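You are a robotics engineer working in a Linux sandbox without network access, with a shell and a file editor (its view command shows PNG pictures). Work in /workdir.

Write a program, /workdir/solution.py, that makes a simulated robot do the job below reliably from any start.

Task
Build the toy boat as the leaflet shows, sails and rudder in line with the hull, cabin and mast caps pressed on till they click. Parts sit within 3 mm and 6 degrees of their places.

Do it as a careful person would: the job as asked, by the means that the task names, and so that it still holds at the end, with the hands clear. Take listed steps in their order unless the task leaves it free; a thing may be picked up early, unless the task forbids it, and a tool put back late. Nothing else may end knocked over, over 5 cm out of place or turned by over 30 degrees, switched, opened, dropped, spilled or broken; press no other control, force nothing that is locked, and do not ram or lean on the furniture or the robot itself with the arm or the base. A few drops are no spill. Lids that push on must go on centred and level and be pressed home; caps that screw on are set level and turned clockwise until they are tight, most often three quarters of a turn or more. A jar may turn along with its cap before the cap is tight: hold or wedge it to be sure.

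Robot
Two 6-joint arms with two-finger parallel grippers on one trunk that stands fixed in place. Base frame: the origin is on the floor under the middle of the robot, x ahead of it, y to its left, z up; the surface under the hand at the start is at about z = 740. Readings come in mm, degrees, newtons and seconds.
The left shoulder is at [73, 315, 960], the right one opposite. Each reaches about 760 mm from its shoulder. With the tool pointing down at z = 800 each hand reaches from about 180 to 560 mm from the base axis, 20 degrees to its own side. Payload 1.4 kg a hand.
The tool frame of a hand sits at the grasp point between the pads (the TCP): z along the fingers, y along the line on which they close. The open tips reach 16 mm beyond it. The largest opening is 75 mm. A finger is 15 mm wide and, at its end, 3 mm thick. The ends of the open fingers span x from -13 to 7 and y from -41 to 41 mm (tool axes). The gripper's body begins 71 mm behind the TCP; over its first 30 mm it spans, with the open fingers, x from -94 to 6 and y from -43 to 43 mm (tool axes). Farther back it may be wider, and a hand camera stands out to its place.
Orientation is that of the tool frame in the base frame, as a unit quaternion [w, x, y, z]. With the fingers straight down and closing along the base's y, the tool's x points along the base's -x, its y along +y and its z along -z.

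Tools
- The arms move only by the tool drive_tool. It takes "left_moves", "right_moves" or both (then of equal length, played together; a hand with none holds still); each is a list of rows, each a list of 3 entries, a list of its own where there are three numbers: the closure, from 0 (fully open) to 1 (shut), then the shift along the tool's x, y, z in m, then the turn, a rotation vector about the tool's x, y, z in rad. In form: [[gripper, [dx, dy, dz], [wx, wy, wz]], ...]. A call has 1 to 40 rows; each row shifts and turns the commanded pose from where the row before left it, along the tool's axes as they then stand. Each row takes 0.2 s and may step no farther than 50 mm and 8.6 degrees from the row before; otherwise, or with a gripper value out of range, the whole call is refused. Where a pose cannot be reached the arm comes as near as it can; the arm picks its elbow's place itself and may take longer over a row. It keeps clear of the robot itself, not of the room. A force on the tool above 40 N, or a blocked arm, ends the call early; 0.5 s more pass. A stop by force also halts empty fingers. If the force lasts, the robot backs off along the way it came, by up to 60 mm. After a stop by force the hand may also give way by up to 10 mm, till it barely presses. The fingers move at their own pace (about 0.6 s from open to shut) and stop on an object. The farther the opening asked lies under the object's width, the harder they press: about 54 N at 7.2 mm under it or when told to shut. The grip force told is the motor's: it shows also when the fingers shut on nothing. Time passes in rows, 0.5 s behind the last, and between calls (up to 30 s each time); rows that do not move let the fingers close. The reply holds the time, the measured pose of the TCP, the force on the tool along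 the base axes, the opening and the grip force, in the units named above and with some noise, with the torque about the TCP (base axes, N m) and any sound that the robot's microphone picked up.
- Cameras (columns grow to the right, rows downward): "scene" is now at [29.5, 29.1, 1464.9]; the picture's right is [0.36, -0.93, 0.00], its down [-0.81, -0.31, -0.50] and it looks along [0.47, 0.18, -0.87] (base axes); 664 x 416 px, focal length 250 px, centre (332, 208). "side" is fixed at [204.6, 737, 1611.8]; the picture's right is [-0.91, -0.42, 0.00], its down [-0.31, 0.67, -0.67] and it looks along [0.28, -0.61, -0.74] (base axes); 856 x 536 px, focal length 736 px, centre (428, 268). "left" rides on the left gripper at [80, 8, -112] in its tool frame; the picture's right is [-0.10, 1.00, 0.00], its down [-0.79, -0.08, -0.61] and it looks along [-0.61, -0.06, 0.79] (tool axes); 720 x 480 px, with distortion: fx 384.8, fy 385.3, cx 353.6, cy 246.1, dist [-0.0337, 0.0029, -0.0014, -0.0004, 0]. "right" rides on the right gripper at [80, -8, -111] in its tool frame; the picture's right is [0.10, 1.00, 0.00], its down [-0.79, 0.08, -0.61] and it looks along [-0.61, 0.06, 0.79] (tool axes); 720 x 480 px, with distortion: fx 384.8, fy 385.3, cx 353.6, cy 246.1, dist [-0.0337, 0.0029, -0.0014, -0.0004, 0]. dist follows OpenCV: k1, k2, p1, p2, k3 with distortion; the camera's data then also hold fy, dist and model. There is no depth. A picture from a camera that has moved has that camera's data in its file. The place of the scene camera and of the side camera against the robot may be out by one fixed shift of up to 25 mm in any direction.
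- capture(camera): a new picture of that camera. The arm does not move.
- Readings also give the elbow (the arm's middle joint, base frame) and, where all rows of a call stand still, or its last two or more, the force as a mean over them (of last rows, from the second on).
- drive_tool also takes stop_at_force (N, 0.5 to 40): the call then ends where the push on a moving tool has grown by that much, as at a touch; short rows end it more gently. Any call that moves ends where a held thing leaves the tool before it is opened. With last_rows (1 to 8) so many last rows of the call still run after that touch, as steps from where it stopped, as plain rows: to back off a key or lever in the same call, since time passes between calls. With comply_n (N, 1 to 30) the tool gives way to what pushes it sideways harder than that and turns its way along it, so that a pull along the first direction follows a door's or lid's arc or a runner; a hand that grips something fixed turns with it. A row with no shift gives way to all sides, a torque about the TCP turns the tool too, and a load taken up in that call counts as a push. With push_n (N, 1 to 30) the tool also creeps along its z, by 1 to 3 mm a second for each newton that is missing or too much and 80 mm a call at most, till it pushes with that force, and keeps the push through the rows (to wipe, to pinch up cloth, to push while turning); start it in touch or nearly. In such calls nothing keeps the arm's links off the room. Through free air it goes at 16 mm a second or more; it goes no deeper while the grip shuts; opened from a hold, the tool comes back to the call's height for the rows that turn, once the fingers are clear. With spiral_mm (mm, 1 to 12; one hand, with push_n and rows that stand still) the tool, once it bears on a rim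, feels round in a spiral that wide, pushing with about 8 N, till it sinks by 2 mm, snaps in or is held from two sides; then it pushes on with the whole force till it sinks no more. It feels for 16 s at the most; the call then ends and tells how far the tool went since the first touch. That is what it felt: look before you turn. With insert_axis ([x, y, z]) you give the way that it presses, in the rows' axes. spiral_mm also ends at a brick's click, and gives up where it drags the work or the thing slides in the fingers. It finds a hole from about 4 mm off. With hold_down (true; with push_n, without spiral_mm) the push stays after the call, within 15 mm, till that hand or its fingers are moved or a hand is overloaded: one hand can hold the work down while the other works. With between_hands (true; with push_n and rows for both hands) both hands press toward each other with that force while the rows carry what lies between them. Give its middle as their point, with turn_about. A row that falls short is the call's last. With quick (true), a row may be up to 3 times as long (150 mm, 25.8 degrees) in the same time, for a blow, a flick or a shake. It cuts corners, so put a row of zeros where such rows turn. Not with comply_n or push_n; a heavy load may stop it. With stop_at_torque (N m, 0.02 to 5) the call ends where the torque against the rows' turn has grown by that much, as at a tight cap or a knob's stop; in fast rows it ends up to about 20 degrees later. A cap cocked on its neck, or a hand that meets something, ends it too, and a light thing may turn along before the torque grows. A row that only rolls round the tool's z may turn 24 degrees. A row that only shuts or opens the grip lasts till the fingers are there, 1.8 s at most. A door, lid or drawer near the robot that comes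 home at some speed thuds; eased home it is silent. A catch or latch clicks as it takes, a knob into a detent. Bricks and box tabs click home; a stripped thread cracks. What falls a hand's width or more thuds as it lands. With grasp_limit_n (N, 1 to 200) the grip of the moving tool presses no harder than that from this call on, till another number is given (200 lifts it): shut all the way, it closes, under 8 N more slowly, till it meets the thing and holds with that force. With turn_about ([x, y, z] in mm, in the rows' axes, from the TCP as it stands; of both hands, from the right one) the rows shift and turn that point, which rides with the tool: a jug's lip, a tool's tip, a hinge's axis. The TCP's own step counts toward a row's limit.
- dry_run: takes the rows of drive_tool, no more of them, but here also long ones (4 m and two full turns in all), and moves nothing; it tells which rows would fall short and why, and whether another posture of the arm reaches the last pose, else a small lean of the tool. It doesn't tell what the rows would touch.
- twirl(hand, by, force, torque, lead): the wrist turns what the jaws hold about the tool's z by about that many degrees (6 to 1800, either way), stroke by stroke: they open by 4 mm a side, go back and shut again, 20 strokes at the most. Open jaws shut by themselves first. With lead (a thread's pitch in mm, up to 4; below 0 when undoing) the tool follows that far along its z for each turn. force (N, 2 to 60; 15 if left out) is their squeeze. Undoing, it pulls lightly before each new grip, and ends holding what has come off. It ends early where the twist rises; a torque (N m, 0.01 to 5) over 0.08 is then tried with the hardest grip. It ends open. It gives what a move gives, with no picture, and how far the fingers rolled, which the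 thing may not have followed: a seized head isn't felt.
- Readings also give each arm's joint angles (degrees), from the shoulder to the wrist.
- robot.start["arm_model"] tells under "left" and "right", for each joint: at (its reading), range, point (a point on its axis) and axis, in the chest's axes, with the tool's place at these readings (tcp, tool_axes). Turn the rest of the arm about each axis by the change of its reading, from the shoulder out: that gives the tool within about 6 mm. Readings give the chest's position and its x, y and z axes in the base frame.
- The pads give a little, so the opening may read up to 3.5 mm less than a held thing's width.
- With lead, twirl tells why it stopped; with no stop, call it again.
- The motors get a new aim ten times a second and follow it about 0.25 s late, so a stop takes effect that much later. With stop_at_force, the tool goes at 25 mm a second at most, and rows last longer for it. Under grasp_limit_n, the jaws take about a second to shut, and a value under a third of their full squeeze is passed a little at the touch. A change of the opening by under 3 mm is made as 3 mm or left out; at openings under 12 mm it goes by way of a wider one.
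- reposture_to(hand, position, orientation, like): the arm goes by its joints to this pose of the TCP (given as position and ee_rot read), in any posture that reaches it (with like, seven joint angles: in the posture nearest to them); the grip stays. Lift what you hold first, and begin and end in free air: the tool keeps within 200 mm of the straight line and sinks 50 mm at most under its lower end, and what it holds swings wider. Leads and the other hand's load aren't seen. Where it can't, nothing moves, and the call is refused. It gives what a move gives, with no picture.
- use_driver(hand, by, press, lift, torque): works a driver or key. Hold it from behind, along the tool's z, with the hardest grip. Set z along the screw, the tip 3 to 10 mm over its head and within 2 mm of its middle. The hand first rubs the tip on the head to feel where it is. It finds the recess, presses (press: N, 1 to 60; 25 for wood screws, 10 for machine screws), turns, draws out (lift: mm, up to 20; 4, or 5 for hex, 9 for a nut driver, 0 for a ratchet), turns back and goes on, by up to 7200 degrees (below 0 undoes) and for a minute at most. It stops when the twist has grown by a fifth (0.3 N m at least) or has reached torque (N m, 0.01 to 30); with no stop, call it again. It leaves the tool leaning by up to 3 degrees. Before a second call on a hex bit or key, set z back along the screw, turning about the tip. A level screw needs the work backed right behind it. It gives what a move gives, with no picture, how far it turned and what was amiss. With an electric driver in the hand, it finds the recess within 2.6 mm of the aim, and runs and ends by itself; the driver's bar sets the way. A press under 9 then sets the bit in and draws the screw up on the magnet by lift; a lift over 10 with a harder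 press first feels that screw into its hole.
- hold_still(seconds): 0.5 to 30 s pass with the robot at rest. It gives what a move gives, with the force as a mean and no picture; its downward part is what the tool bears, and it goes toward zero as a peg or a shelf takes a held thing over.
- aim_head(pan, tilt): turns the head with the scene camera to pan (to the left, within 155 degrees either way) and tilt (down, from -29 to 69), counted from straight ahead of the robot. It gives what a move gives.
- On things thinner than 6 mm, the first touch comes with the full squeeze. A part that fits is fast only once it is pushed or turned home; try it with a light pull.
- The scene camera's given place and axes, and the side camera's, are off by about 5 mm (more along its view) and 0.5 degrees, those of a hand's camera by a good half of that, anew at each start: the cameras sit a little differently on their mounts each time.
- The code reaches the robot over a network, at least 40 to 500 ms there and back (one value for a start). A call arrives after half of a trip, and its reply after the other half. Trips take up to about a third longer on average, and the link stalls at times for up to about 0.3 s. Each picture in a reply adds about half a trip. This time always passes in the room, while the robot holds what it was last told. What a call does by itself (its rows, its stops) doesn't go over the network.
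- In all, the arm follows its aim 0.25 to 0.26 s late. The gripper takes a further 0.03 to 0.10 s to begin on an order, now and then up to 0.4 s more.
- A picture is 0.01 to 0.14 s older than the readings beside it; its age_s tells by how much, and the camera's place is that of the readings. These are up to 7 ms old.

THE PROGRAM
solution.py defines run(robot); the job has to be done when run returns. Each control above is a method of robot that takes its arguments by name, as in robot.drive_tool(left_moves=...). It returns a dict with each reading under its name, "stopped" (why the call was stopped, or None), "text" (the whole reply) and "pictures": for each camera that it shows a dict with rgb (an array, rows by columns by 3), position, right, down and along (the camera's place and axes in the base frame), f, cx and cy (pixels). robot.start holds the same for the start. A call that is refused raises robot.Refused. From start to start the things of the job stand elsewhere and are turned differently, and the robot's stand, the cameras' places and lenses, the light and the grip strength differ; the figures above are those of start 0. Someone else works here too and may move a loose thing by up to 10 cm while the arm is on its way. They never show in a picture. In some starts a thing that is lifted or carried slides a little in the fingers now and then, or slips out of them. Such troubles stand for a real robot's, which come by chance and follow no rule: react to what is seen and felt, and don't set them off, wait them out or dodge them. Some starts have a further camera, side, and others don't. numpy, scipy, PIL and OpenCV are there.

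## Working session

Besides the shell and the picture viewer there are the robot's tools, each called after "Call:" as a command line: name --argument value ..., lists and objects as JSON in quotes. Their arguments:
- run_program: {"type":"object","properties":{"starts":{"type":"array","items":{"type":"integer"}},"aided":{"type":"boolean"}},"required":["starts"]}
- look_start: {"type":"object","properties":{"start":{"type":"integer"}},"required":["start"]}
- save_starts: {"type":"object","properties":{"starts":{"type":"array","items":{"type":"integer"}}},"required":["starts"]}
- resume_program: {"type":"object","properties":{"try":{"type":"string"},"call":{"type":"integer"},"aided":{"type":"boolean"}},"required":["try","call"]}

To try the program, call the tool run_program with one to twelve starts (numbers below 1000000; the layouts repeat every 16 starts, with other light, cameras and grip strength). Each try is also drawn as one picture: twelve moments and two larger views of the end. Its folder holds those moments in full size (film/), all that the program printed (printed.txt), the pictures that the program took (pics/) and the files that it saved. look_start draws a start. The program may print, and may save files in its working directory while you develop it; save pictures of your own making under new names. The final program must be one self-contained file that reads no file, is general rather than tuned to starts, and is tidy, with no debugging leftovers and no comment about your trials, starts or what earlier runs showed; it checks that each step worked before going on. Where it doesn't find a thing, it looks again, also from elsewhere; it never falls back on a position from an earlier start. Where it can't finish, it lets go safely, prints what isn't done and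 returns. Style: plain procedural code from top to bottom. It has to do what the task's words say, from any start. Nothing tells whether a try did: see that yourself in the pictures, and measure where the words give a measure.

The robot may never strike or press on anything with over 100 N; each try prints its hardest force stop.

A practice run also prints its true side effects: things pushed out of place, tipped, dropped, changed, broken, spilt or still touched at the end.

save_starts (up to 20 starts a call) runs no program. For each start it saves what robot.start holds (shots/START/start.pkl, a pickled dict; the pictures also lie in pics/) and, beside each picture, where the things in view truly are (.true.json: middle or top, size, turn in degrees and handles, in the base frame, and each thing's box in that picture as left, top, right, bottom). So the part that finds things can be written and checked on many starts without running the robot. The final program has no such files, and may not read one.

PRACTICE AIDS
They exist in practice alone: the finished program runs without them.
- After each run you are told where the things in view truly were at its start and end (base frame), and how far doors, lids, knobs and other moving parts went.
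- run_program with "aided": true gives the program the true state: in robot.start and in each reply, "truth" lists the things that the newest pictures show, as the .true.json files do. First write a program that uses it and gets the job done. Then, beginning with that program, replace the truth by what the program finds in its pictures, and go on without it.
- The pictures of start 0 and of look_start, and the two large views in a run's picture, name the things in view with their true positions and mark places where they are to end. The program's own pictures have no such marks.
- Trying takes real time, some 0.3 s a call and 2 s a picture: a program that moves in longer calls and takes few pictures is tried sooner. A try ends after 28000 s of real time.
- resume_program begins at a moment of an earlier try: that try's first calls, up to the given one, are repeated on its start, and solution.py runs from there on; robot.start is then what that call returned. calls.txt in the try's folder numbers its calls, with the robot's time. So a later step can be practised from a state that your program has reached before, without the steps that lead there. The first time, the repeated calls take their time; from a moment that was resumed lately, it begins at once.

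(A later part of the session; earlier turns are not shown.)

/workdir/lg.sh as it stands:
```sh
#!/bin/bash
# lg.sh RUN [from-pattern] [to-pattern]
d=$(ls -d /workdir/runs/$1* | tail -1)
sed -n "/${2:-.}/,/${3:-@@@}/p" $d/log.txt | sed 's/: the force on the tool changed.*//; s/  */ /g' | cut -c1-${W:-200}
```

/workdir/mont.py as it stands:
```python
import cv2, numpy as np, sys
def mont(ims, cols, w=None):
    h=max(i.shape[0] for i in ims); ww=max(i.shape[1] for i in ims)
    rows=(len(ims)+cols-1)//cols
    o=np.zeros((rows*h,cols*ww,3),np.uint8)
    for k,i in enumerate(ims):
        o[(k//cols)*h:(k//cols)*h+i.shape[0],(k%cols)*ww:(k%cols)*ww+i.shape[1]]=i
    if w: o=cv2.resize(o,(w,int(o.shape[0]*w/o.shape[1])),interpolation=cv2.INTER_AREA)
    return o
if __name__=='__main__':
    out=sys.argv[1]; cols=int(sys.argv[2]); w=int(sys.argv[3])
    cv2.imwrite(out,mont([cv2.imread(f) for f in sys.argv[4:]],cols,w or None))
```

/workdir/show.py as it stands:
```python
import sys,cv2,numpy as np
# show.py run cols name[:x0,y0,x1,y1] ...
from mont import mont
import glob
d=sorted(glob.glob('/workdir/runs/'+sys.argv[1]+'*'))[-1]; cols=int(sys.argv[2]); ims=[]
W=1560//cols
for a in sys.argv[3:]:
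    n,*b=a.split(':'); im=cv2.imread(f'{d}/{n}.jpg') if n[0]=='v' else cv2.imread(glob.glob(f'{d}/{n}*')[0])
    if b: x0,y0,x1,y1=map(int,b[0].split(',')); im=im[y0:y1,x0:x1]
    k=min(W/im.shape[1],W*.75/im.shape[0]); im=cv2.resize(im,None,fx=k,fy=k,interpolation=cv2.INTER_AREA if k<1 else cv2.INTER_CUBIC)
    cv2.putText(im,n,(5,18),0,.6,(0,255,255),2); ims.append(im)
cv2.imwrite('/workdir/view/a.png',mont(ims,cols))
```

```bash
cd /workdir; W=230 ./lg.sh 020 . '^.5[01][0-9] ' | head -120
```

```text
[355 109] plan mast cap left 1.0 [ 0. -28. 0.] -44.9 [ 0. 0. 11.]
[356 112] truth mast [313. -31. 855.] -157.0 3
[356 112] truth mast cap [430. -38. 750.] -164.0 0
[358 114] look v001 mast_cap 56/1.00
[361 115] look v002 mast_cap 57/0.95
[363 116] at grip mast cap [ 1. -0.5 1.4 0.2 -0. -0.3]
[364 117] gripped 16.7 18
[366 119] look v003 mast_cap 32/0.94
[366 119] in hand [-2.6 -0. -1.4] 27.2 -0.1
[370 128] look v004 mast_cap 34/1.00 hull 36/1.00 mast 7/0.23 red_sail 129/0.91 || mast_cap 10/0.83 hull 46/0.85 cabin 29/0.92 life_ring 21/1.00 mast 14/0.88 mast 19/0.95 red_sail 142/0.90 white_sail 11/0.10 rudder 21/0.95
[370 128] in hand [-2. 0. -2.5] 25.8 0.0
[370 128] off [ 0.7 -3. ] 23.7 0.9 0.0 False [0.9 0.5 0.7]
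[374 132] look v005 mast_cap 28/0.85 hull 50/1.00 mast 8/0.31 red_sail 135/0.83 || mast_cap 8/0.67 hull 49/0.87 cabin 33/0.97 life_ring 19/1.00 mast 14/0.88 mast 16/0.94 red_sail 131/0.85 white_sail 8/0.08 rudder 21/0.95
[374 132] off [-1.5 -1.4] 6.1 0.7 0.0 False [0.7 0.6 0.5]
[378 137] look v006 mast_cap 25/0.74 hull 51/1.00 mast 9/0.33 red_sail 138/0.85 || mast_cap 8/0.73 hull 49/0.86 cabin 32/0.94 life_ring 19/1.00 mast 12/0.86 mast 18/1.00 red_sail 131/0.85 white_sail 8/0.07 rudder 22/0.96
[378 137] off [0.9 1. ] 4.3 0.6 0.0 False [0.7 0.5 0.5]
[382 141] look v007 mast_cap 27/0.82 hull 54/1.00 mast 8/0.35 red_sail 142/0.85 || mast_cap 8/0.67 hull 48/0.84 cabin 32/0.94 life_ring 19/1.00 mast 13/0.87 mast 16/0.94 red_sail 133/0.86 white_sail 9/0.08 rudder 23/1.00
[382 141] off [-0.7 1. ] 5.1 0.3 0.0 False [0.7 0.6 0.5]
[386 145] look v008 mast_cap 26/0.76 hull 52/0.96 mast 8/0.30 red_sail 139/0.84 || mast_cap 7/0.64 hull 47/0.81 cabin 32/0.92 life_ring 19/1.00 mast 12/0.86 mast 16/0.94 red_sail 135/0.87 white_sail 9/0.08 rudder 23/1.00
[386 145] off [0.7 0.9] 4.2 0.4 0.0 False [0.7 0.5 0.6]
[390 149] look v009 mast_cap 28/0.82 hull 54/1.00 mast 8/0.33 red_sail 142/0.83 || mast_cap 6/0.60 hull 48/0.83 cabin 31/0.89 life_ring 19/1.00 mast 12/0.86 mast 15/0.88 red_sail 133/0.86 white_sail 10/0.09 rudder 23/1.00
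[390 149] off [-0.1 0.5] 4.0 0.2 0.0 False [0.6 0.5 0.5]
[393 154] look v010 mast_cap 31/0.91 hull 41/0.93 mast 19/0.76 red_sail 59/0.35 || mast_cap 4/0.36 hull 45/0.78 cabin 34/0.96 life_ring 18/1.00 mast 8/0.38 mast 15/0.88 red_sail 32/0.22 white_sail 10/0.09 rudder 23/1.00
[393 154] off [ 4.6 -2. ] -0.7 2.1 0.0 True [1. 0.4 0.7]
[397 159] look v011 mast_cap 30/0.86 hull 31/0.63 mast 11/0.42 red_sail 114/0.70 || mast_cap 7/0.70 hull 49/0.85 cabin 34/0.96 life_ring 18/1.00 mast 8/0.38 mast 13/0.76 red_sail 128/0.85 white_sail 10/0.09 rudder 23/1.00
[397 159] off [ 0. -0.4] 4.9 0.4 0.0 False [0.9 0.4 0.5]
[398 162] says stopped in row 7 (left hand)
[400 164] look v012 mast_cap 34/0.94 hull 36/0.90 mast 27/0.96 red_sail 42/0.24 || mast_cap 10/0.91 hull 46/0.80 cabin 32/0.90 life_ring 18/1.00 mast 12/0.32 mast 15/0.88 red_sail 17/0.13 white_sail 7/0.07 rudder 23/1.00
[400 164] off [ 4.2 -0. ] 0.2 2.9 0.0 True [0.8 0.4 0.6]
[404 168] look v013 mast_cap 29/0.81 hull 38/0.97 mast 7/0.19 red_sail 147/0.89 || mast_cap 8/0.80 hull 45/0.79 cabin 33/0.99 life_ring 18/1.00 mast 5/0.12 mast 12/0.80 red_sail 116/0.88 white_sail 8/0.07 rudder 22/0.96
[404 168] off [ 5.3 -0.9] 4.2 2.3 0.0 False [1. 0.6 0.5]
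[408 173] look v014 mast_cap 35/0.97 hull 49/1.00 mast 8/0.30 red_sail 143/0.86 || mast_cap 6/0.60 hull 48/0.84 cabin 33/0.99 life_ring 19/1.00 mast 5/0.13 mast 11/0.73 red_sail 116/0.87 white_sail 12/0.11 rudder 22/0.96
[408 173] off [ 0.4 -0.3] 3.6 0.2 0.0 False [1.1 0.6 0.5]
[409 176] says stopped in row 7 (left hand)
[411 178] look v015 mast_cap 28/0.82 hull 38/0.95 mast 31/0.91 red_sail 46/0.27 || mast_cap 7/0.70 hull 44/0.77 cabin 33/0.99 life_ring 19/1.00 mast 13/0.35 mast 13/0.87 red_sail 20/0.15 white_sail 8/0.07 rudder 22/0.96
[411 178] off [ 7.6 -2.9] 0.2 1.8 0.0 True [0.8 0.4 0.5]
[415 183] look v016 mast_cap 24/0.71 hull 40/0.98 mast 7/0.21 red_sail 150/0.91 || mast_cap 8/0.80 hull 43/0.76 cabin 33/0.99 life_ring 19/1.00 mast 3/0.08 mast 15/0.94 red_sail 113/0.84 white_sail 13/0.12 rudder 21/0.91
[415 183] off [ 5.4 -2.1] 3.4 1.2 0.0 False [1. 0.5 0.5]
[419 187] look v017 mast_cap 35/1.00 hull 48/0.98 mast 5/0.21 red_sail 143/0.86 || mast_cap 8/0.80 hull 46/0.80 cabin 33/0.97 life_ring 19/0.95 mast 2/0.06 mast 14/0.93 red_sail 113/0.84 white_sail 12/0.11 rudder 21/0.91
[419 187] off [-0.5 -0.6] 2.9 0.4 0.0 False [1.2 0.5 0.5]
[422 190] look v018 mast_cap 26/0.72 hull 38/0.93 mast 19/0.66 red_sail 63/0.38 || mast_cap 9/0.82 hull 44/0.79 cabin 33/1.00 life_ring 21/1.00 mast 13/0.43 mast 13/0.87 red_sail 23/0.16 white_sail 9/0.08 rudder 22/0.92
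[422 190] off [9.2 0.1] -0.5 1.2 0.0 True [0.7 0.4 0.5]
[426 195] look v019 mast_cap 33/0.97 hull 52/0.98 mast 9/0.36 red_sail 143/0.88 || mast_cap 7/0.64 hull 47/0.83 cabin 33/0.99 life_ring 21/1.00 mast 5/0.17 mast 13/0.87 red_sail 116/0.82 white_sail 10/0.09 rudder 23/0.96
[426 195] off [ 0.2 -0.3] 4.9 0.4 0.0 False [1. 0.4 0.6]
[427 199] says stopped in row 7 (left hand)
[429 200] look v020 mast_cap 28/0.80 hull 38/0.95 mast 26/0.90 red_sail 44/0.26 || mast_cap 9/0.82 hull 42/0.77 cabin 32/0.98 life_ring 21/0.95 mast 13/0.34 mast 11/0.69 red_sail 16/0.12 white_sail 9/0.08 rudder 23/0.96
[429 200] off [ 4. -0.] 0.2 2.1 0.0 True [0.7 0.4 0.5]
[433 205] look v021 mast_cap 27/0.77 hull 39/1.00 mast 8/0.22 red_sail 149/0.91 || mast_cap 10/0.91 hull 44/0.81 cabin 32/0.98 life_ring 21/1.00 mast 4/0.10 mast 12/0.75 red_sail 110/0.81 white_sail 9/0.08 rudder 22/0.92
[433 205] off [ 5.5 -0.4] 4.8 1.2 0.0 False [0.9 0.5 0.5]
[437 210] look v022 mast_cap 27/0.82 hull 46/1.00 mast 8/0.26 red_sail 147/0.90 || mast_cap 8/0.80 hull 44/0.81 cabin 32/1.00 life_ring 21/1.00 mast 4/0.11 mast 11/0.69 red_sail 117/0.86 white_sail 9/0.08 rudder 22/0.92
[437 210] off [ 1.4 -0.4] 4.6 0.1 0.0 False [1.1 0.5 0.5]
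[441 214] look v023 mast_cap 33/0.92 hull 45/0.94 mast 9/0.35 red_sail 153/0.92 || mast_cap 6/0.67 hull 43/0.80 cabin 33/1.00 life_ring 21/1.00 mast 5/0.14 mast 14/0.88 red_sail 119/0.88 white_sail 7/0.07 rudder 22/0.92
[441 214] off [-0.3 -0.7] 3.0 0.2 0.0 False [1.2 0.5 0.5]
[442 216] says stopped in row 6 (left hand)
[444 218] look v024 mast_cap 26/0.74 hull 40/1.00 mast 27/0.87 red_sail 46/0.27 || mast_cap 8/0.73 hull 42/0.79 cabin 32/1.00 life_ring 19/0.95 mast 14/0.38 mast 13/0.81 red_sail 23/0.17 white_sail 7/0.07 rudder 22/0.92
[444 218] off [ 8.1 -2.6] 0.1 1.8 0.0 True [0.8 0.4 0.6]
[448 223] look v025 mast_cap 25/0.71 hull 37/0.88 mast 6/0.21 red_sail 151/0.89 || mast_cap 7/0.70 hull 43/0.80 cabin 29/0.92 life_ring 21/1.00 mast 4/0.11 mast 13/0.81 red_sail 114/0.84 white_sail 8/0.08 rudder 22/0.92
[448 223] off [ 3.8 -2.5] 1.6 1.1 0.0 False [1.1 0.4 0.5]
[452 226] look v026 mast_cap 26/0.79 hull 44/0.98 mast 8/0.28 red_sail 144/0.89 || mast_cap 8/0.89 hull 45/0.84 cabin 31/0.94 life_ring 21/1.00 mast 4/0.11 mast 12/0.75 red_sail 113/0.83 white_sail 9/0.08 rudder 22/0.92
[452 226] off [-0.1 -0.9] 6.6 0.1 0.0 False [1.3 0.4 0.5]
[456 230] look v027 mast_cap 31/0.89 hull 45/0.92 mast 8/0.32 red_sail 155/0.93 || mast_cap 7/0.78 hull 45/0.84 cabin 32/0.97 life_ring 21/0.95 mast 4/0.12 mast 11/0.69 red_sail 111/0.82 white_sail 9/0.08 rudder 22/0.92
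[456 230] off [-0.7 -0.3] 3.5 0.2 0.0 False [1.3 0.4 0.5]
[457 233] says stopped in row 6 (left hand)
[459 234] look v028 mast_cap 21/0.60 hull 40/1.00 mast 14/0.54 red_sail 57/0.34 || mast_cap 5/0.56 hull 43/0.81 cabin 31/0.97 life_ring 20/1.00 mast 12/0.39 mast 12/0.75 red_sail 26/0.19 white_sail 9/0.09 rudder 22/0.92
[459 234] off [6.8 1.7] -0.1 1.6 0.0 True [0.7 0.4 0.5]
[463 239] look v029 mast_cap 20/0.59 hull 39/0.93 mast 8/0.28 red_sail 139/0.86 || mast_cap 7/0.78 hull 45/0.82 cabin 30/0.97 life_ring 19/1.00 mast 5/0.16 mast 14/0.78 red_sail 121/0.86 white_sail 10/0.10 rudder 22/0.92
[463 239] off [3.7 0.4] 3.6 1.1 0.0 False [1. 0.4 0.5]
[467 244] look v030 mast_cap 29/0.83 hull 47/0.94 mast 8/0.33 red_sail 153/0.92 || mast_cap 7/0.70 hull 42/0.76 cabin 29/0.94 life_ring 19/1.00 mast 4/0.13 mast 13/0.72 red_sail 119/0.85 white_sail 10/0.10 rudder 22/0.92
[467 244] off [-0.3 0.5] 3.6 0.1 0.0 False [1.1 0.4 0.5]
[468 247] says stopped in row 7 (left hand)
[470 249] look v031 mast_cap 21/0.60 hull 40/1.00 mast 23/0.82 red_sail 55/0.33 || mast_cap 7/0.70 hull 48/0.85 cabin 30/0.97 life_ring 19/0.95 mast 12/0.36 mast 14/0.78 red_sail 18/0.13 white_sail 10/0.10 rudder 22/0.92
[470 249] off [ 4.5 -1.1] -0.1 2.1 0.0 True [0.7 0.4 0.5]
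[474 253] look v032 mast_cap 20/0.57 hull 38/0.95 mast 7/0.21 red_sail 147/0.91 || mast_cap 9/0.90 hull 41/0.76 cabin 31/0.97 life_ring 19/0.95 mast 3/0.08 mast 15/0.79 red_sail 115/0.83 white_sail 12/0.11 rudder 22/0.92
[474 253] off [ 3.7 -1.5] 5.0 1.1 0.0 False [1. 0.4 0.5]
[478 258] look v033 mast_cap 27/0.79 hull 43/0.93 mast 7/0.24 red_sail 153/0.93 || mast_cap 8/0.89 hull 37/0.69 cabin 31/0.97 life_ring 19/0.95 mast 3/0.09 mast 15/0.83 red_sail 122/0.88 white_sail 10/0.10 rudder 22/0.92
[478 258] off [ 1.3 -1.2] 3.6 0.1 0.0 False [1.2 0.4 0.5]
[482 262] look v034 mast_cap 31/0.89 hull 46/0.96 mast 8/0.29 red_sail 150/0.92 || mast_cap 9/0.90 hull 38/0.71 cabin 31/0.97 life_ring 19/0.95 mast 3/0.09 mast 16/0.89 red_sail 120/0.86 white_sail 11/0.10 rudder 21/0.88
[482 262] off [-0.5 -0.3] 5.0 0.4 0.0 False [1.2 0.4 0.5]
[483 265] says stopped in row 7 (left hand)
[485 267] look v035 mast_cap 22/0.67 hull 40/1.00 mast 30/0.97 red_sail 50/0.30 || mast_cap 8/0.80 hull 41/0.72 cabin 32/1.00 life_ring 19/0.95 mast 13/0.43 mast 17/0.89 red_sail 33/0.23 white_sail 9/0.08 rudder 21/0.88
[485 267] off [9.6 0.1] -0.0 1.2 0.0 True [0.7 0.4 0.5]
[489 272] look v036 mast_cap 26/0.74 hull 43/0.96 mast 8/0.29 red_sail 149/0.91 || mast_cap 7/0.78 hull 39/0.70 cabin 30/0.94 life_ring 19/0.95 mast 4/0.13 mast 16/0.84 red_sail 117/0.82 white_sail 10/0.10 rudder 22/0.92
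[489 272] off [ 3.9 -0. ] 2.8 0.4 0.0 False [0.9 0.4 0.5]
[493 276] look v037 mast_cap 25/0.71 hull 46/1.00 mast 7/0.25 red_sail 152/0.93 || mast_cap 9/0.90 hull 45/0.79 cabin 29/0.92 life_ring 19/0.95 mast 5/0.16 mast 16/0.84 red_sail 124/0.87 white_sail 9/0.09 rudder 22/0.92
[493 276] off [ 0.9 -0. ] 5.6 0.2 0.0 False [1. 0.4 0.5]
[497 280] look v038 mast_cap 26/0.74 hull 49/0.98 mast 8/0.38 red_sail 153/0.91 || mast_cap 8/0.80 hull 43/0.75 cabin 29/0.92 life_ring 19/0.95 mast 5/0.17 mast 16/0.84 red_sail 118/0.83 white_sail 9/0.09 rudder 21/0.88
[497 280] off [-0.5 -0.5] 2.9 0.1 0.0 False [1. 0.4 0.5]
[498 283] says stopped in row 6 (left hand)
[500 285] look v039 mast_cap 23/0.66 hull 37/0.90 mast 25/0.93 red_sail 54/0.32 || mast_cap 8/0.80 hull 45/0.79 cabin 31/0.95 life_ring 19/0.95 mast 14/0.45 mast 16/0.84 red_sail 30/0.21 white_sail 7/0.07 rudder 21/0.88
[500 285] off [4.3 0.1] 0.2 1.8 0.0 True [0.7 0.4 0.5]
[504 290] look v040 mast_cap 22/0.67 hull 41/1.00 mast 8/0.24 red_sail 144/0.88 || mast_cap 7/0.78 hull 43/0.77 cabin 29/0.92 life_ring 18/0.90 mast 4/0.12 mast 16/0.84 red_sail 123/0.87 white_sail 10/0.10 rudder 21/0.88
[504 290] TROUBLE the mast cap does not go in
[504 290] == state trouble
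[505 291] plan mast cap left 1.0 [ -0.3 -24. 0.1] -44.8 [ 0. 0. 11.]
[506 292] look v041 mast_cap 32/0.91
[506 292] in hand [-1.5 -0. -3.1] 24.2 -0.3
[511 303] look v042 mast_cap 24/0.67 hull 39/1.00 mast 5/0.17 red_sail 141/0.97 || mast_cap 9/0.90 hull 38/0.69 cabin 36/0.97 life_ring 18/0.90 mast 4/0.12 mast 17/0.94 red_sail 113/0.81 white_sail 11/0.10 rudder 19/0.76
[511 303] in hand [-1.1 -0. -4. ] 24.0 -0.3
[511 303] off [-3.9 -3.9] 22.2 0.3 0.0 False [1.2 0.5 0.6]
[515 308] look v043 mast_cap 31/0.91 hull 49/0.98 mast 8/0.29 red_sail 147/0.90 || mast_cap 8/0.80 hull 33/0.62 cabin 36/0.95 life_ring 19/0.95 mast 3/0.10 mast 15/0.88 red_sail 111/0.79 white_sail 13/0.13 rudder 18/0.72
[515 308] off [-1.5 -2.9] 6.9 0.5 0.0 False [1.2 0.5 0.5]
[519 312] look v044 mast_cap 31/0.89 hull 47/0.98 mast 11/0.41 red_sail 154/0.93 || mast_cap 8/0.80 hull 34/0.63 cabin 35/0.95 life_ring 18/0.95 mast 2/0.08 mast 16/0.94 red_sail 116/0.81 white_sail 12/0.12 rudder 18/0.72
[519 312] off [-0.4 -0.9] 3.9 0.4 0.0 False [1.3 0.4 0.5]
[523 316] look v045 mast_cap 30/0.83 hull 48/0.96 mast 12/0.44 red_sail 155/0.95 || mast_cap 7/0.78 hull 39/0.70 cabin 34/0.92 life_ring 18/0.95 mast 7/0.35 mast 14/0.82 red_sail 125/0.84 white_sail 13/0.13 rudder 18/0.72
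[523 316] off [0.1 0.7] 1.9 0.3 0.0 False [1.1 0.4 0.5]
[526 319] look v046 mast_cap 18/0.51 hull 37/0.90 mast 19/0.76 red_sail 57/0.34 || mast_cap 8/0.80 hull 34/0.64 cabin 36/0.95 life_ring 19/0.95 mast 12/0.40 mast 16/0.94 red_sail 30/0.22 white_sail 9/0.09 rudder 23/0.92
[526 319] off [5.2 0.7] -0.4 1.7 0.0 True [0.7 0.4 0.6]
[530 324] look v047 mast_cap 24/0.73 hull 42/0.98 mast 9/0.30 red_sail 145/0.91 || mast_cap 8/0.80 hull 33/0.62 cabin 37/0.97 life_ring 19/0.95 mast 5/0.15 mast 16/0.94 red_sail 110/0.79 white_sail 10/0.10 rudder 22/0.88
[530 324] off [0.5 1.2] 6.5 0.3 0.0 False [1. 0.5 0.5]
[534 328] look v048 mast_cap 28/0.78 hull 46/1.00 mast 9/0.32 red_sail 150/0.91 || mast_cap 8/0.80 hull 33/0.63 cabin 37/0.97 life_ring 19/0.95 mast 5/0.16 mast 16/0.84 red_sail 115/0.82 white_sail 8/0.08 rudder 23/0.92
[534 328] off [0.2 0.9] 4.6 0.3 0.0 False [1.1 0.4 0.5]
[538 332] look v049 mast_cap 33/0.94 hull 49/0.98 mast 7/0.29 red_sail 150/0.91 || mast_cap 7/0.70 hull 34/0.64 cabin 37/0.97 life_ring 19/0.95 mast 3/0.10 mast 15/0.79 red_sail 115/0.80 white_sail 8/0.08 rudder 23/0.92
[538 332] off [-1.1 0.2] 3.0 0.4 0.0 False [1.2 0.4 0.5]
[542 336] look v050 mast_cap 28/0.80 hull 48/0.98 mast 7/0.30 red_sail 148/0.89 || mast_cap 7/0.70 hull 33/0.63 cabin 37/0.97 life_ring 19/0.95 mast 2/0.07 mast 16/0.84 red_sail 119/0.82 white_sail 8/0.08 rudder 23/0.92
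[542 336] off [-0.7 0.1] 2.9 0.2 0.0 False [1.2 0.4 0.5]
[545 340] look v051 mast_cap 21/0.60 hull 32/0.76 mast 19/0.73 red_sail 90/0.54 || mast_cap 7/0.70 hull 40/0.70 cabin 36/0.95 life_ring 19/0.95 mast 12/0.46 mast 18/0.95 red_sail 37/0.26 white_sail 6/0.06 rudder 23/0.92
[545 340] off [5.3 0.2] -0.6 1.7 0.0 True [0.7 0.4 0.6]
[549 344] look v052 mast_cap 24/0.73 hull 43/0.96 mast 9/0.30 red_sail 145/0.91 || mast_cap 9/0.90 hull 35/0.66 cabin 35/0.92 life_ring 19/0.95 mast 2/0.07 mast 17/0.89 red_sail 117/0.81 white_sail 9/0.09 rudder 23/0.92
[549 344] off [ 0.6 -0.1] 6.8 0.2 0.0 False [0.9 0.4 0.5]
[550 347] says stopped in row 9 (left hand)
```

View /workdir/runs/020_start11/film.png

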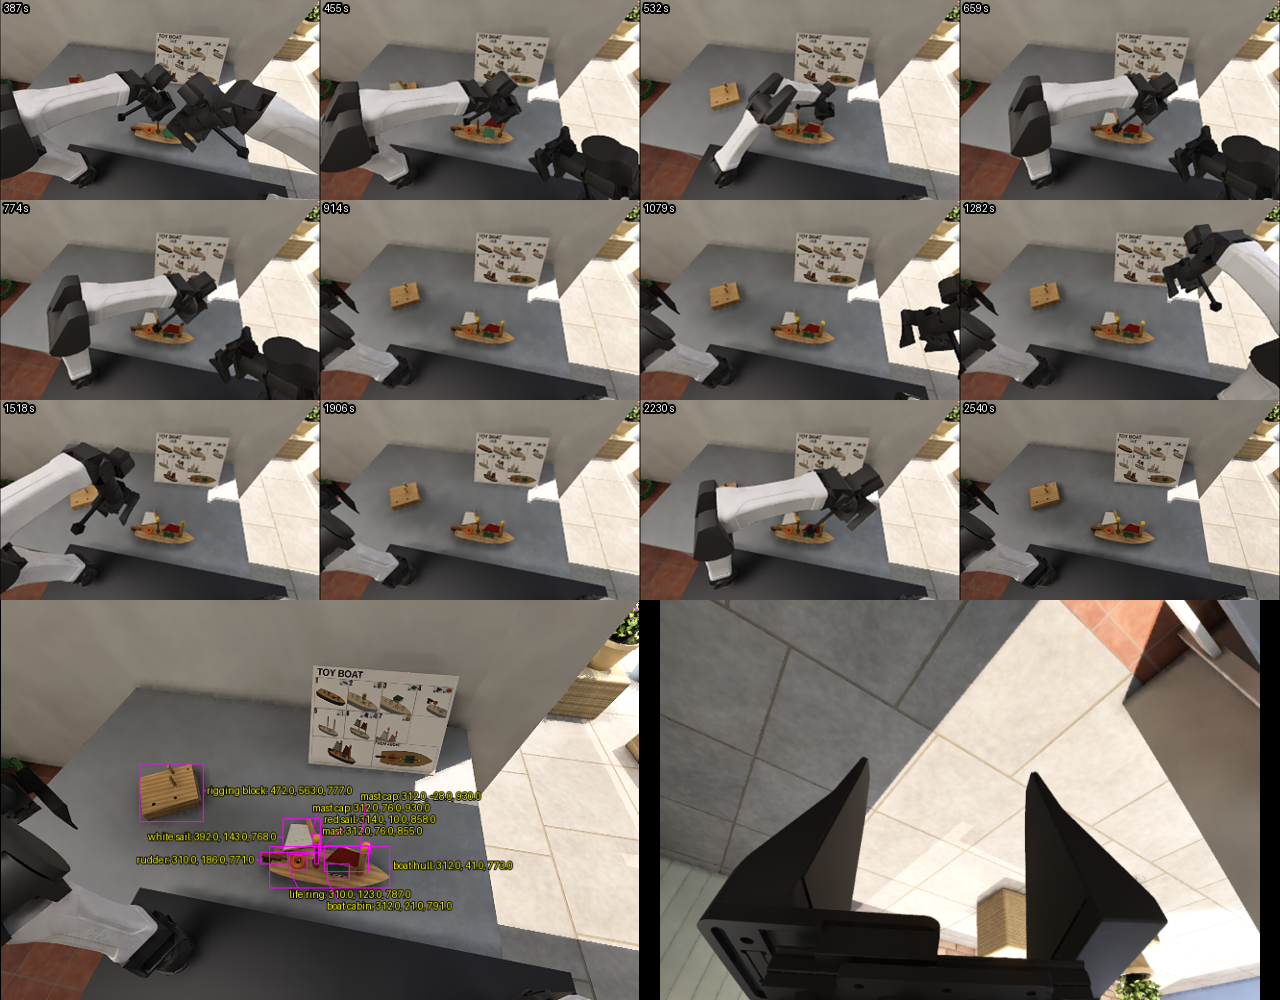

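```bash
cd /workdir; python show.py 020 4 v009_0:560,400,900,800 v009_1:560,500,900,900 v010_0:560,400,900,800 v010_1:560,500,900,900 v014_0:560,400,900,800 v014_1:560,500,900,900 v015_0:560,400,900,800 v015_1:560,500,900,900; cp view/a.png view/b.png; python show.py 020 2 v009_0 v009_1
```

```text
(no output)
```

View /workdir/view/b.png

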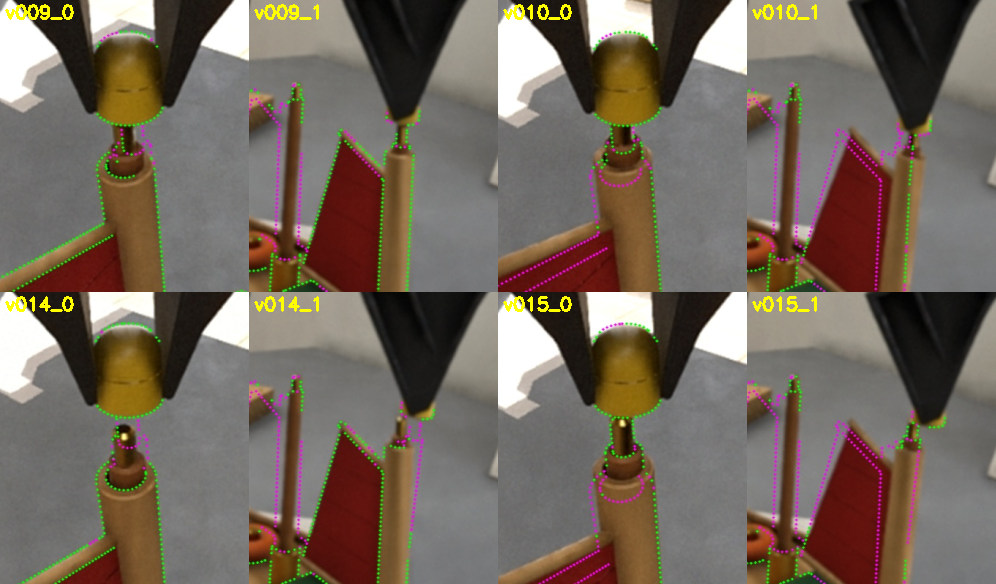

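View /workdir/view/a.png

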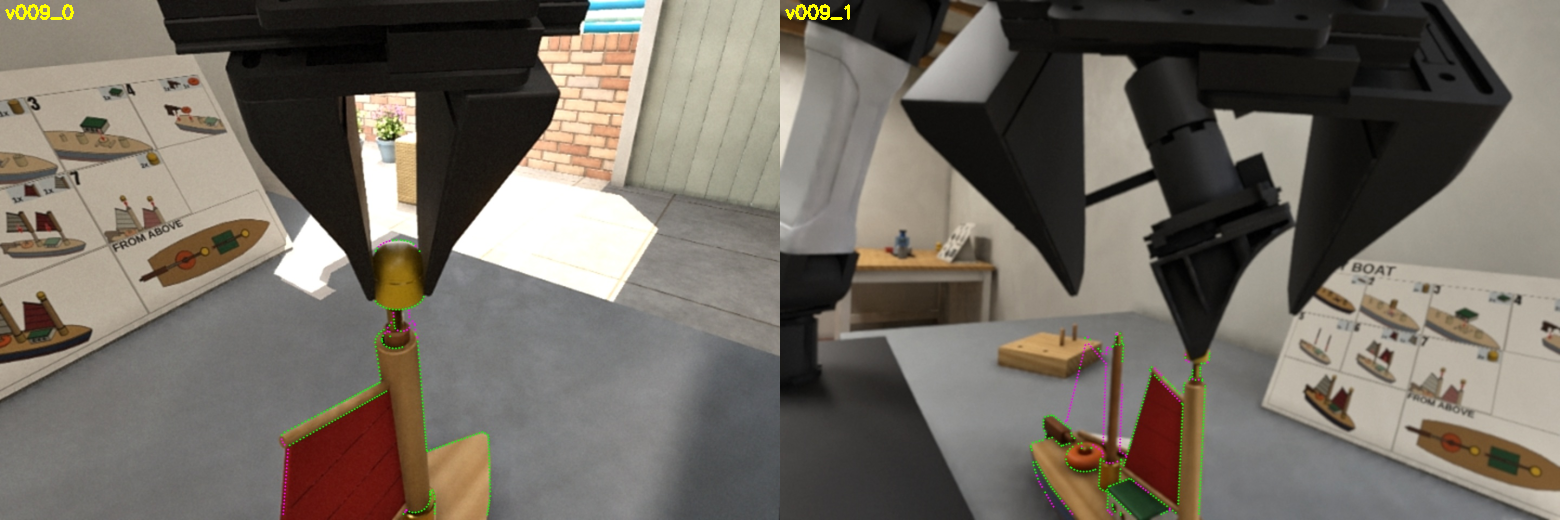

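```bash
cd /workdir; W=250 ./lg.sh 020 '^.6[4-9][0-9] ' '^.76[0-9] ' | grep -v 'says stopped' | tail -62
```

```text
[647 462] plan mast cap left 1.0 [ -1.1 -24.7 -0.1] -44.4 [ 0. 0. 11.]
[648 462] look v079 mast_cap 30/0.83
[648 462] in hand [-1.5 -0.1 -3.3] 24.6 -1.0
[653 473] look v080 mast_cap 23/0.66 hull 37/0.97 mast 6/0.21 red_sail 129/0.90 || mast_cap 10/0.91 hull 28/0.54 cabin 24/0.89 life_ring 19/0.95 mast 4/0.12 mast 17/0.77 red_sail 84/0.60 white_sail 11/0.11 rudder 15/0.60
[653 473] in hand [-1.1 -0.1 -3.9] 25.2 -1.1
[653 473] off [-4.3 -5.3] 23.2 0.7 0.0 False [1.3 0.5 0.6]
[657 478] look v081 mast_cap 25/0.69 hull 42/0.91 mast 7/0.29 red_sail 145/0.88 || mast_cap 9/0.90 hull 26/0.48 cabin 26/0.87 life_ring 18/0.95 mast 1/0.03 mast 20/0.91 red_sail 77/0.55 white_sail 10/0.10 rudder 16/0.62
[657 478] off [-1.5 -1.3] 5.3 0.1 0.0 False [1.3 0.5 0.5]
[661 483] look v082 mast_cap 27/0.77 hull 40/0.91 mast 9/0.32 red_sail 143/0.87 || mast_cap 9/0.90 hull 34/0.64 cabin 28/0.93 life_ring 17/0.89 mast 2/0.07 mast 21/0.95 red_sail 82/0.57 white_sail 13/0.13 rudder 15/0.58
[661 483] off [0.2 1.7] 5.0 0.2 0.0 False [1.3 0.4 0.6]
[665 487] look v083 mast_cap 27/0.77 hull 39/0.87 mast 14/0.50 red_sail 135/0.82 || mast_cap 8/0.80 hull 37/0.68 cabin 27/0.90 life_ring 18/0.95 mast 2/0.08 mast 22/1.00 red_sail 81/0.57 white_sail 11/0.11 rudder 17/0.68
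[665 487] off [0.4 0.3] 3.5 0.4 0.0 False [1. 0.4 0.5]
[668 491] look v084 mast_cap 22/0.63 hull 31/0.82 mast 25/0.71 red_sail 148/0.92 || mast_cap 9/0.90 hull 38/0.70 cabin 27/0.90 life_ring 19/1.00 mast 14/0.93 mast 21/0.95 red_sail 94/0.61 white_sail 11/0.11 rudder 18/0.69
[668 491] off [14. -1.8] 0.3 2.5 0.0 True [0.7 0.4 0.5]
[672 496] look v085 mast_cap 19/0.58 hull 35/0.81 mast 27/0.90 red_sail 149/0.94 || mast_cap 7/0.78 hull 41/0.76 cabin 27/0.90 life_ring 19/1.00 mast 12/0.86 mast 21/0.95 red_sail 103/0.66 white_sail 14/0.14 rudder 18/0.69
[672 496] off [ 5.3 -0.5] 3.8 1.6 0.0 False [0.6 0.4 0.5]
[676 500] look v086 mast_cap 27/0.77 hull 41/0.79 mast 24/0.96 red_sail 154/0.94 || mast_cap 8/0.89 hull 36/0.68 cabin 28/0.93 life_ring 19/1.00 mast 11/0.73 mast 20/0.91 red_sail 101/0.64 white_sail 15/0.15 rudder 18/0.69
[676 500] off [ 0.4 -0.3] 4.8 0.1 0.0 False [0.6 0.4 0.4]
[679 505] look v087 mast_cap 30/0.97 hull 52/0.85 mast 5/1.00 mast 2/0.67 red_sail 164/0.90 || mast_cap 7/0.88 hull 34/0.63 cabin 28/0.93 life_ring 18/0.95 mast 7/0.88 mast 19/0.86 red_sail 99/0.63 white_sail 12/0.12 rudder 19/0.73
[679 505] off [ 0.2 -0. ] -5.3 0.1 0.0 False [0.7 0.4 0.4]
[680 509] pressed 10 -0.7 [ 1.3 -1. 10.7]
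[681 512] pressed 17 -2.8 [-0.4 0.3 17. ]
[682 516] truth mast [324. -41. 855.] -154.0 10
[682 516] truth red sail [324. 0. 866.] -88.0 9
[682 516] says heard: snap
[682 516] pressed 24 -4.9 [-0.4 2.9 19.8]
[687 522] look v088 hull 35/0.81 mast_cap 50/0.98 red_sail 87/0.65 || hull 46/0.89 cabin 30/1.00 life_ring 16/0.84 mast_cap 28/1.00 mast 0/0.00 mast 20/0.95 red_sail 97/0.62 white_sail 11/0.11 rudder 18/0.69
[687 522] seen on mast cap mast 78.0 0.99
[687 522] result mast cap [-5. 1.6] -0.5 1.9 0.0 True
[687 522] == state cap
[687 522] plan mast cap left 0.8 [ 0. -20. 0.] -29.2 [ 0. 0. 11.]
[690 526] look v089 mast_cap 51/0.96
[692 528] look v090 mast_cap 58/1.00
[694 529] at grip mast cap [ 2.2 -1.1 1.7 -0. -0.1 0.1]
[695 529] gripped 16.9 18
[697 532] look v091 mast_cap 24/0.69
[697 532] in hand [-2.8 -0. -0.7] 19.7 0.0
[701 542] look v092 mast_cap 29/0.81 hull 88/0.82 cabin 93/0.90 mast_cap 37/0.88 mast 20/0.71 red_sail 97/0.59 white_sail 29/0.19 || mast_cap 12/0.86 hull 20/0.80 life_ring 3/0.21 mast_cap 43/1.00 mast 0/0.00 mast 19/0.83 red_sail 69/0.63 white_sail 
[701 542] in hand [-1.8 0.1 -2.6] 19.1 -0.1
[701 542] off [-1.6 -1.1] 24.4 0.9 0.0 False [0.8 0.4 0.6]
[705 548] look v093 mast_cap 35/0.85 hull 106/0.80 cabin 98/0.90 life_ring 0/0.00 mast_cap 45/0.98 mast 21/0.95 red_sail 107/0.61 white_sail 25/0.15 || mast_cap 9/0.90 hull 20/0.83 life_ring 3/0.25 mast_cap 43/1.00 mast 0/0.00 mast 19/1.00 red_sail 7
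[705 548] off [-2.2 0.1] 6.5 0.2 0.0 False [0.8 0.4 0.5]
[709 553] look v094 mast_cap 30/0.81 hull 104/0.78 cabin 101/0.91 mast_cap 46/0.98 mast 21/0.91 red_sail 107/0.61 white_sail 23/0.14 || mast_cap 7/0.70 hull 20/0.83 life_ring 3/0.25 mast_cap 43/1.00 mast 0/0.00 mast 15/0.94 red_sail 73/0.65 white_sai
[709 553] off [ 0.5 -0.4] 4.6 0.2 0.0 False [0.7 0.4 0.5]
[712 558] look v095 mast_cap 30/0.83 hull 119/0.80 cabin 106/0.92 life_ring 2/0.50 mast_cap 46/0.94 mast 1/1.00 mast 4/1.00 red_sail 117/0.64 white_sail 24/0.13 || mast_cap 8/0.80 hull 21/0.84 life_ring 7/0.54 mast_cap 43/1.00 mast 9/0.90 red_sail 73
[712 558] off [ 0.4 -0.2] -6.0 0.3 0.0 False [0.7 0.4 0.4]
[713 562] pressed 10 -0.3 [-0.3 -0.9 10.4]
[714 566] pressed 17 -1.9 [-1.9 1. 16.2]
[715 569] says heard: snap
[715 569] pressed 24 -5.8 [-1.8 1.2 23.2]
[721 576] look v096 hull 59/0.60 cabin 72/0.85 mast_cap 27/0.71 mast_cap 51/1.00 red_sail 83/0.51 white_sail 21/0.17 || hull 20/0.80 life_ring 12/1.00 mast_cap 41/0.95 mast_cap 28/1.00 mast 0/0.00 mast 17/1.00 red_sail 74/0.67 white_sail 8/0.08 rudde
[721 585] seek hull 0.24 219 0.58 [310.4 44.3 740. ] -90
[721 586] TROUBLE the hull is not where it was
[721 586] == state trouble
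[724 606] seek hull 0.47 410 0.66 [308. 41.1 740. ] -90
[727 629] seek hull 0.50 280 0.58 [310.9 40. 740. ] -90
[729 647] seek hull 0.47 243 0.58 [314.2 38.2 740. ] -90
[732 668] seek hull 0.34 299 0.52 [309.2 41. 740. ] -89
[734 688] seek hull 0.39 385 0.70 [309.1 42.5 740. ] -89
[737 710] seek hull 0.28 266 0.54 [308.3 41.4 740. ] -91
[749 813] seek hull 0.27 149 0.54 [315.7 33.1 740. ] -89
[761 900] TROUBLE the hull is not to be seen
```

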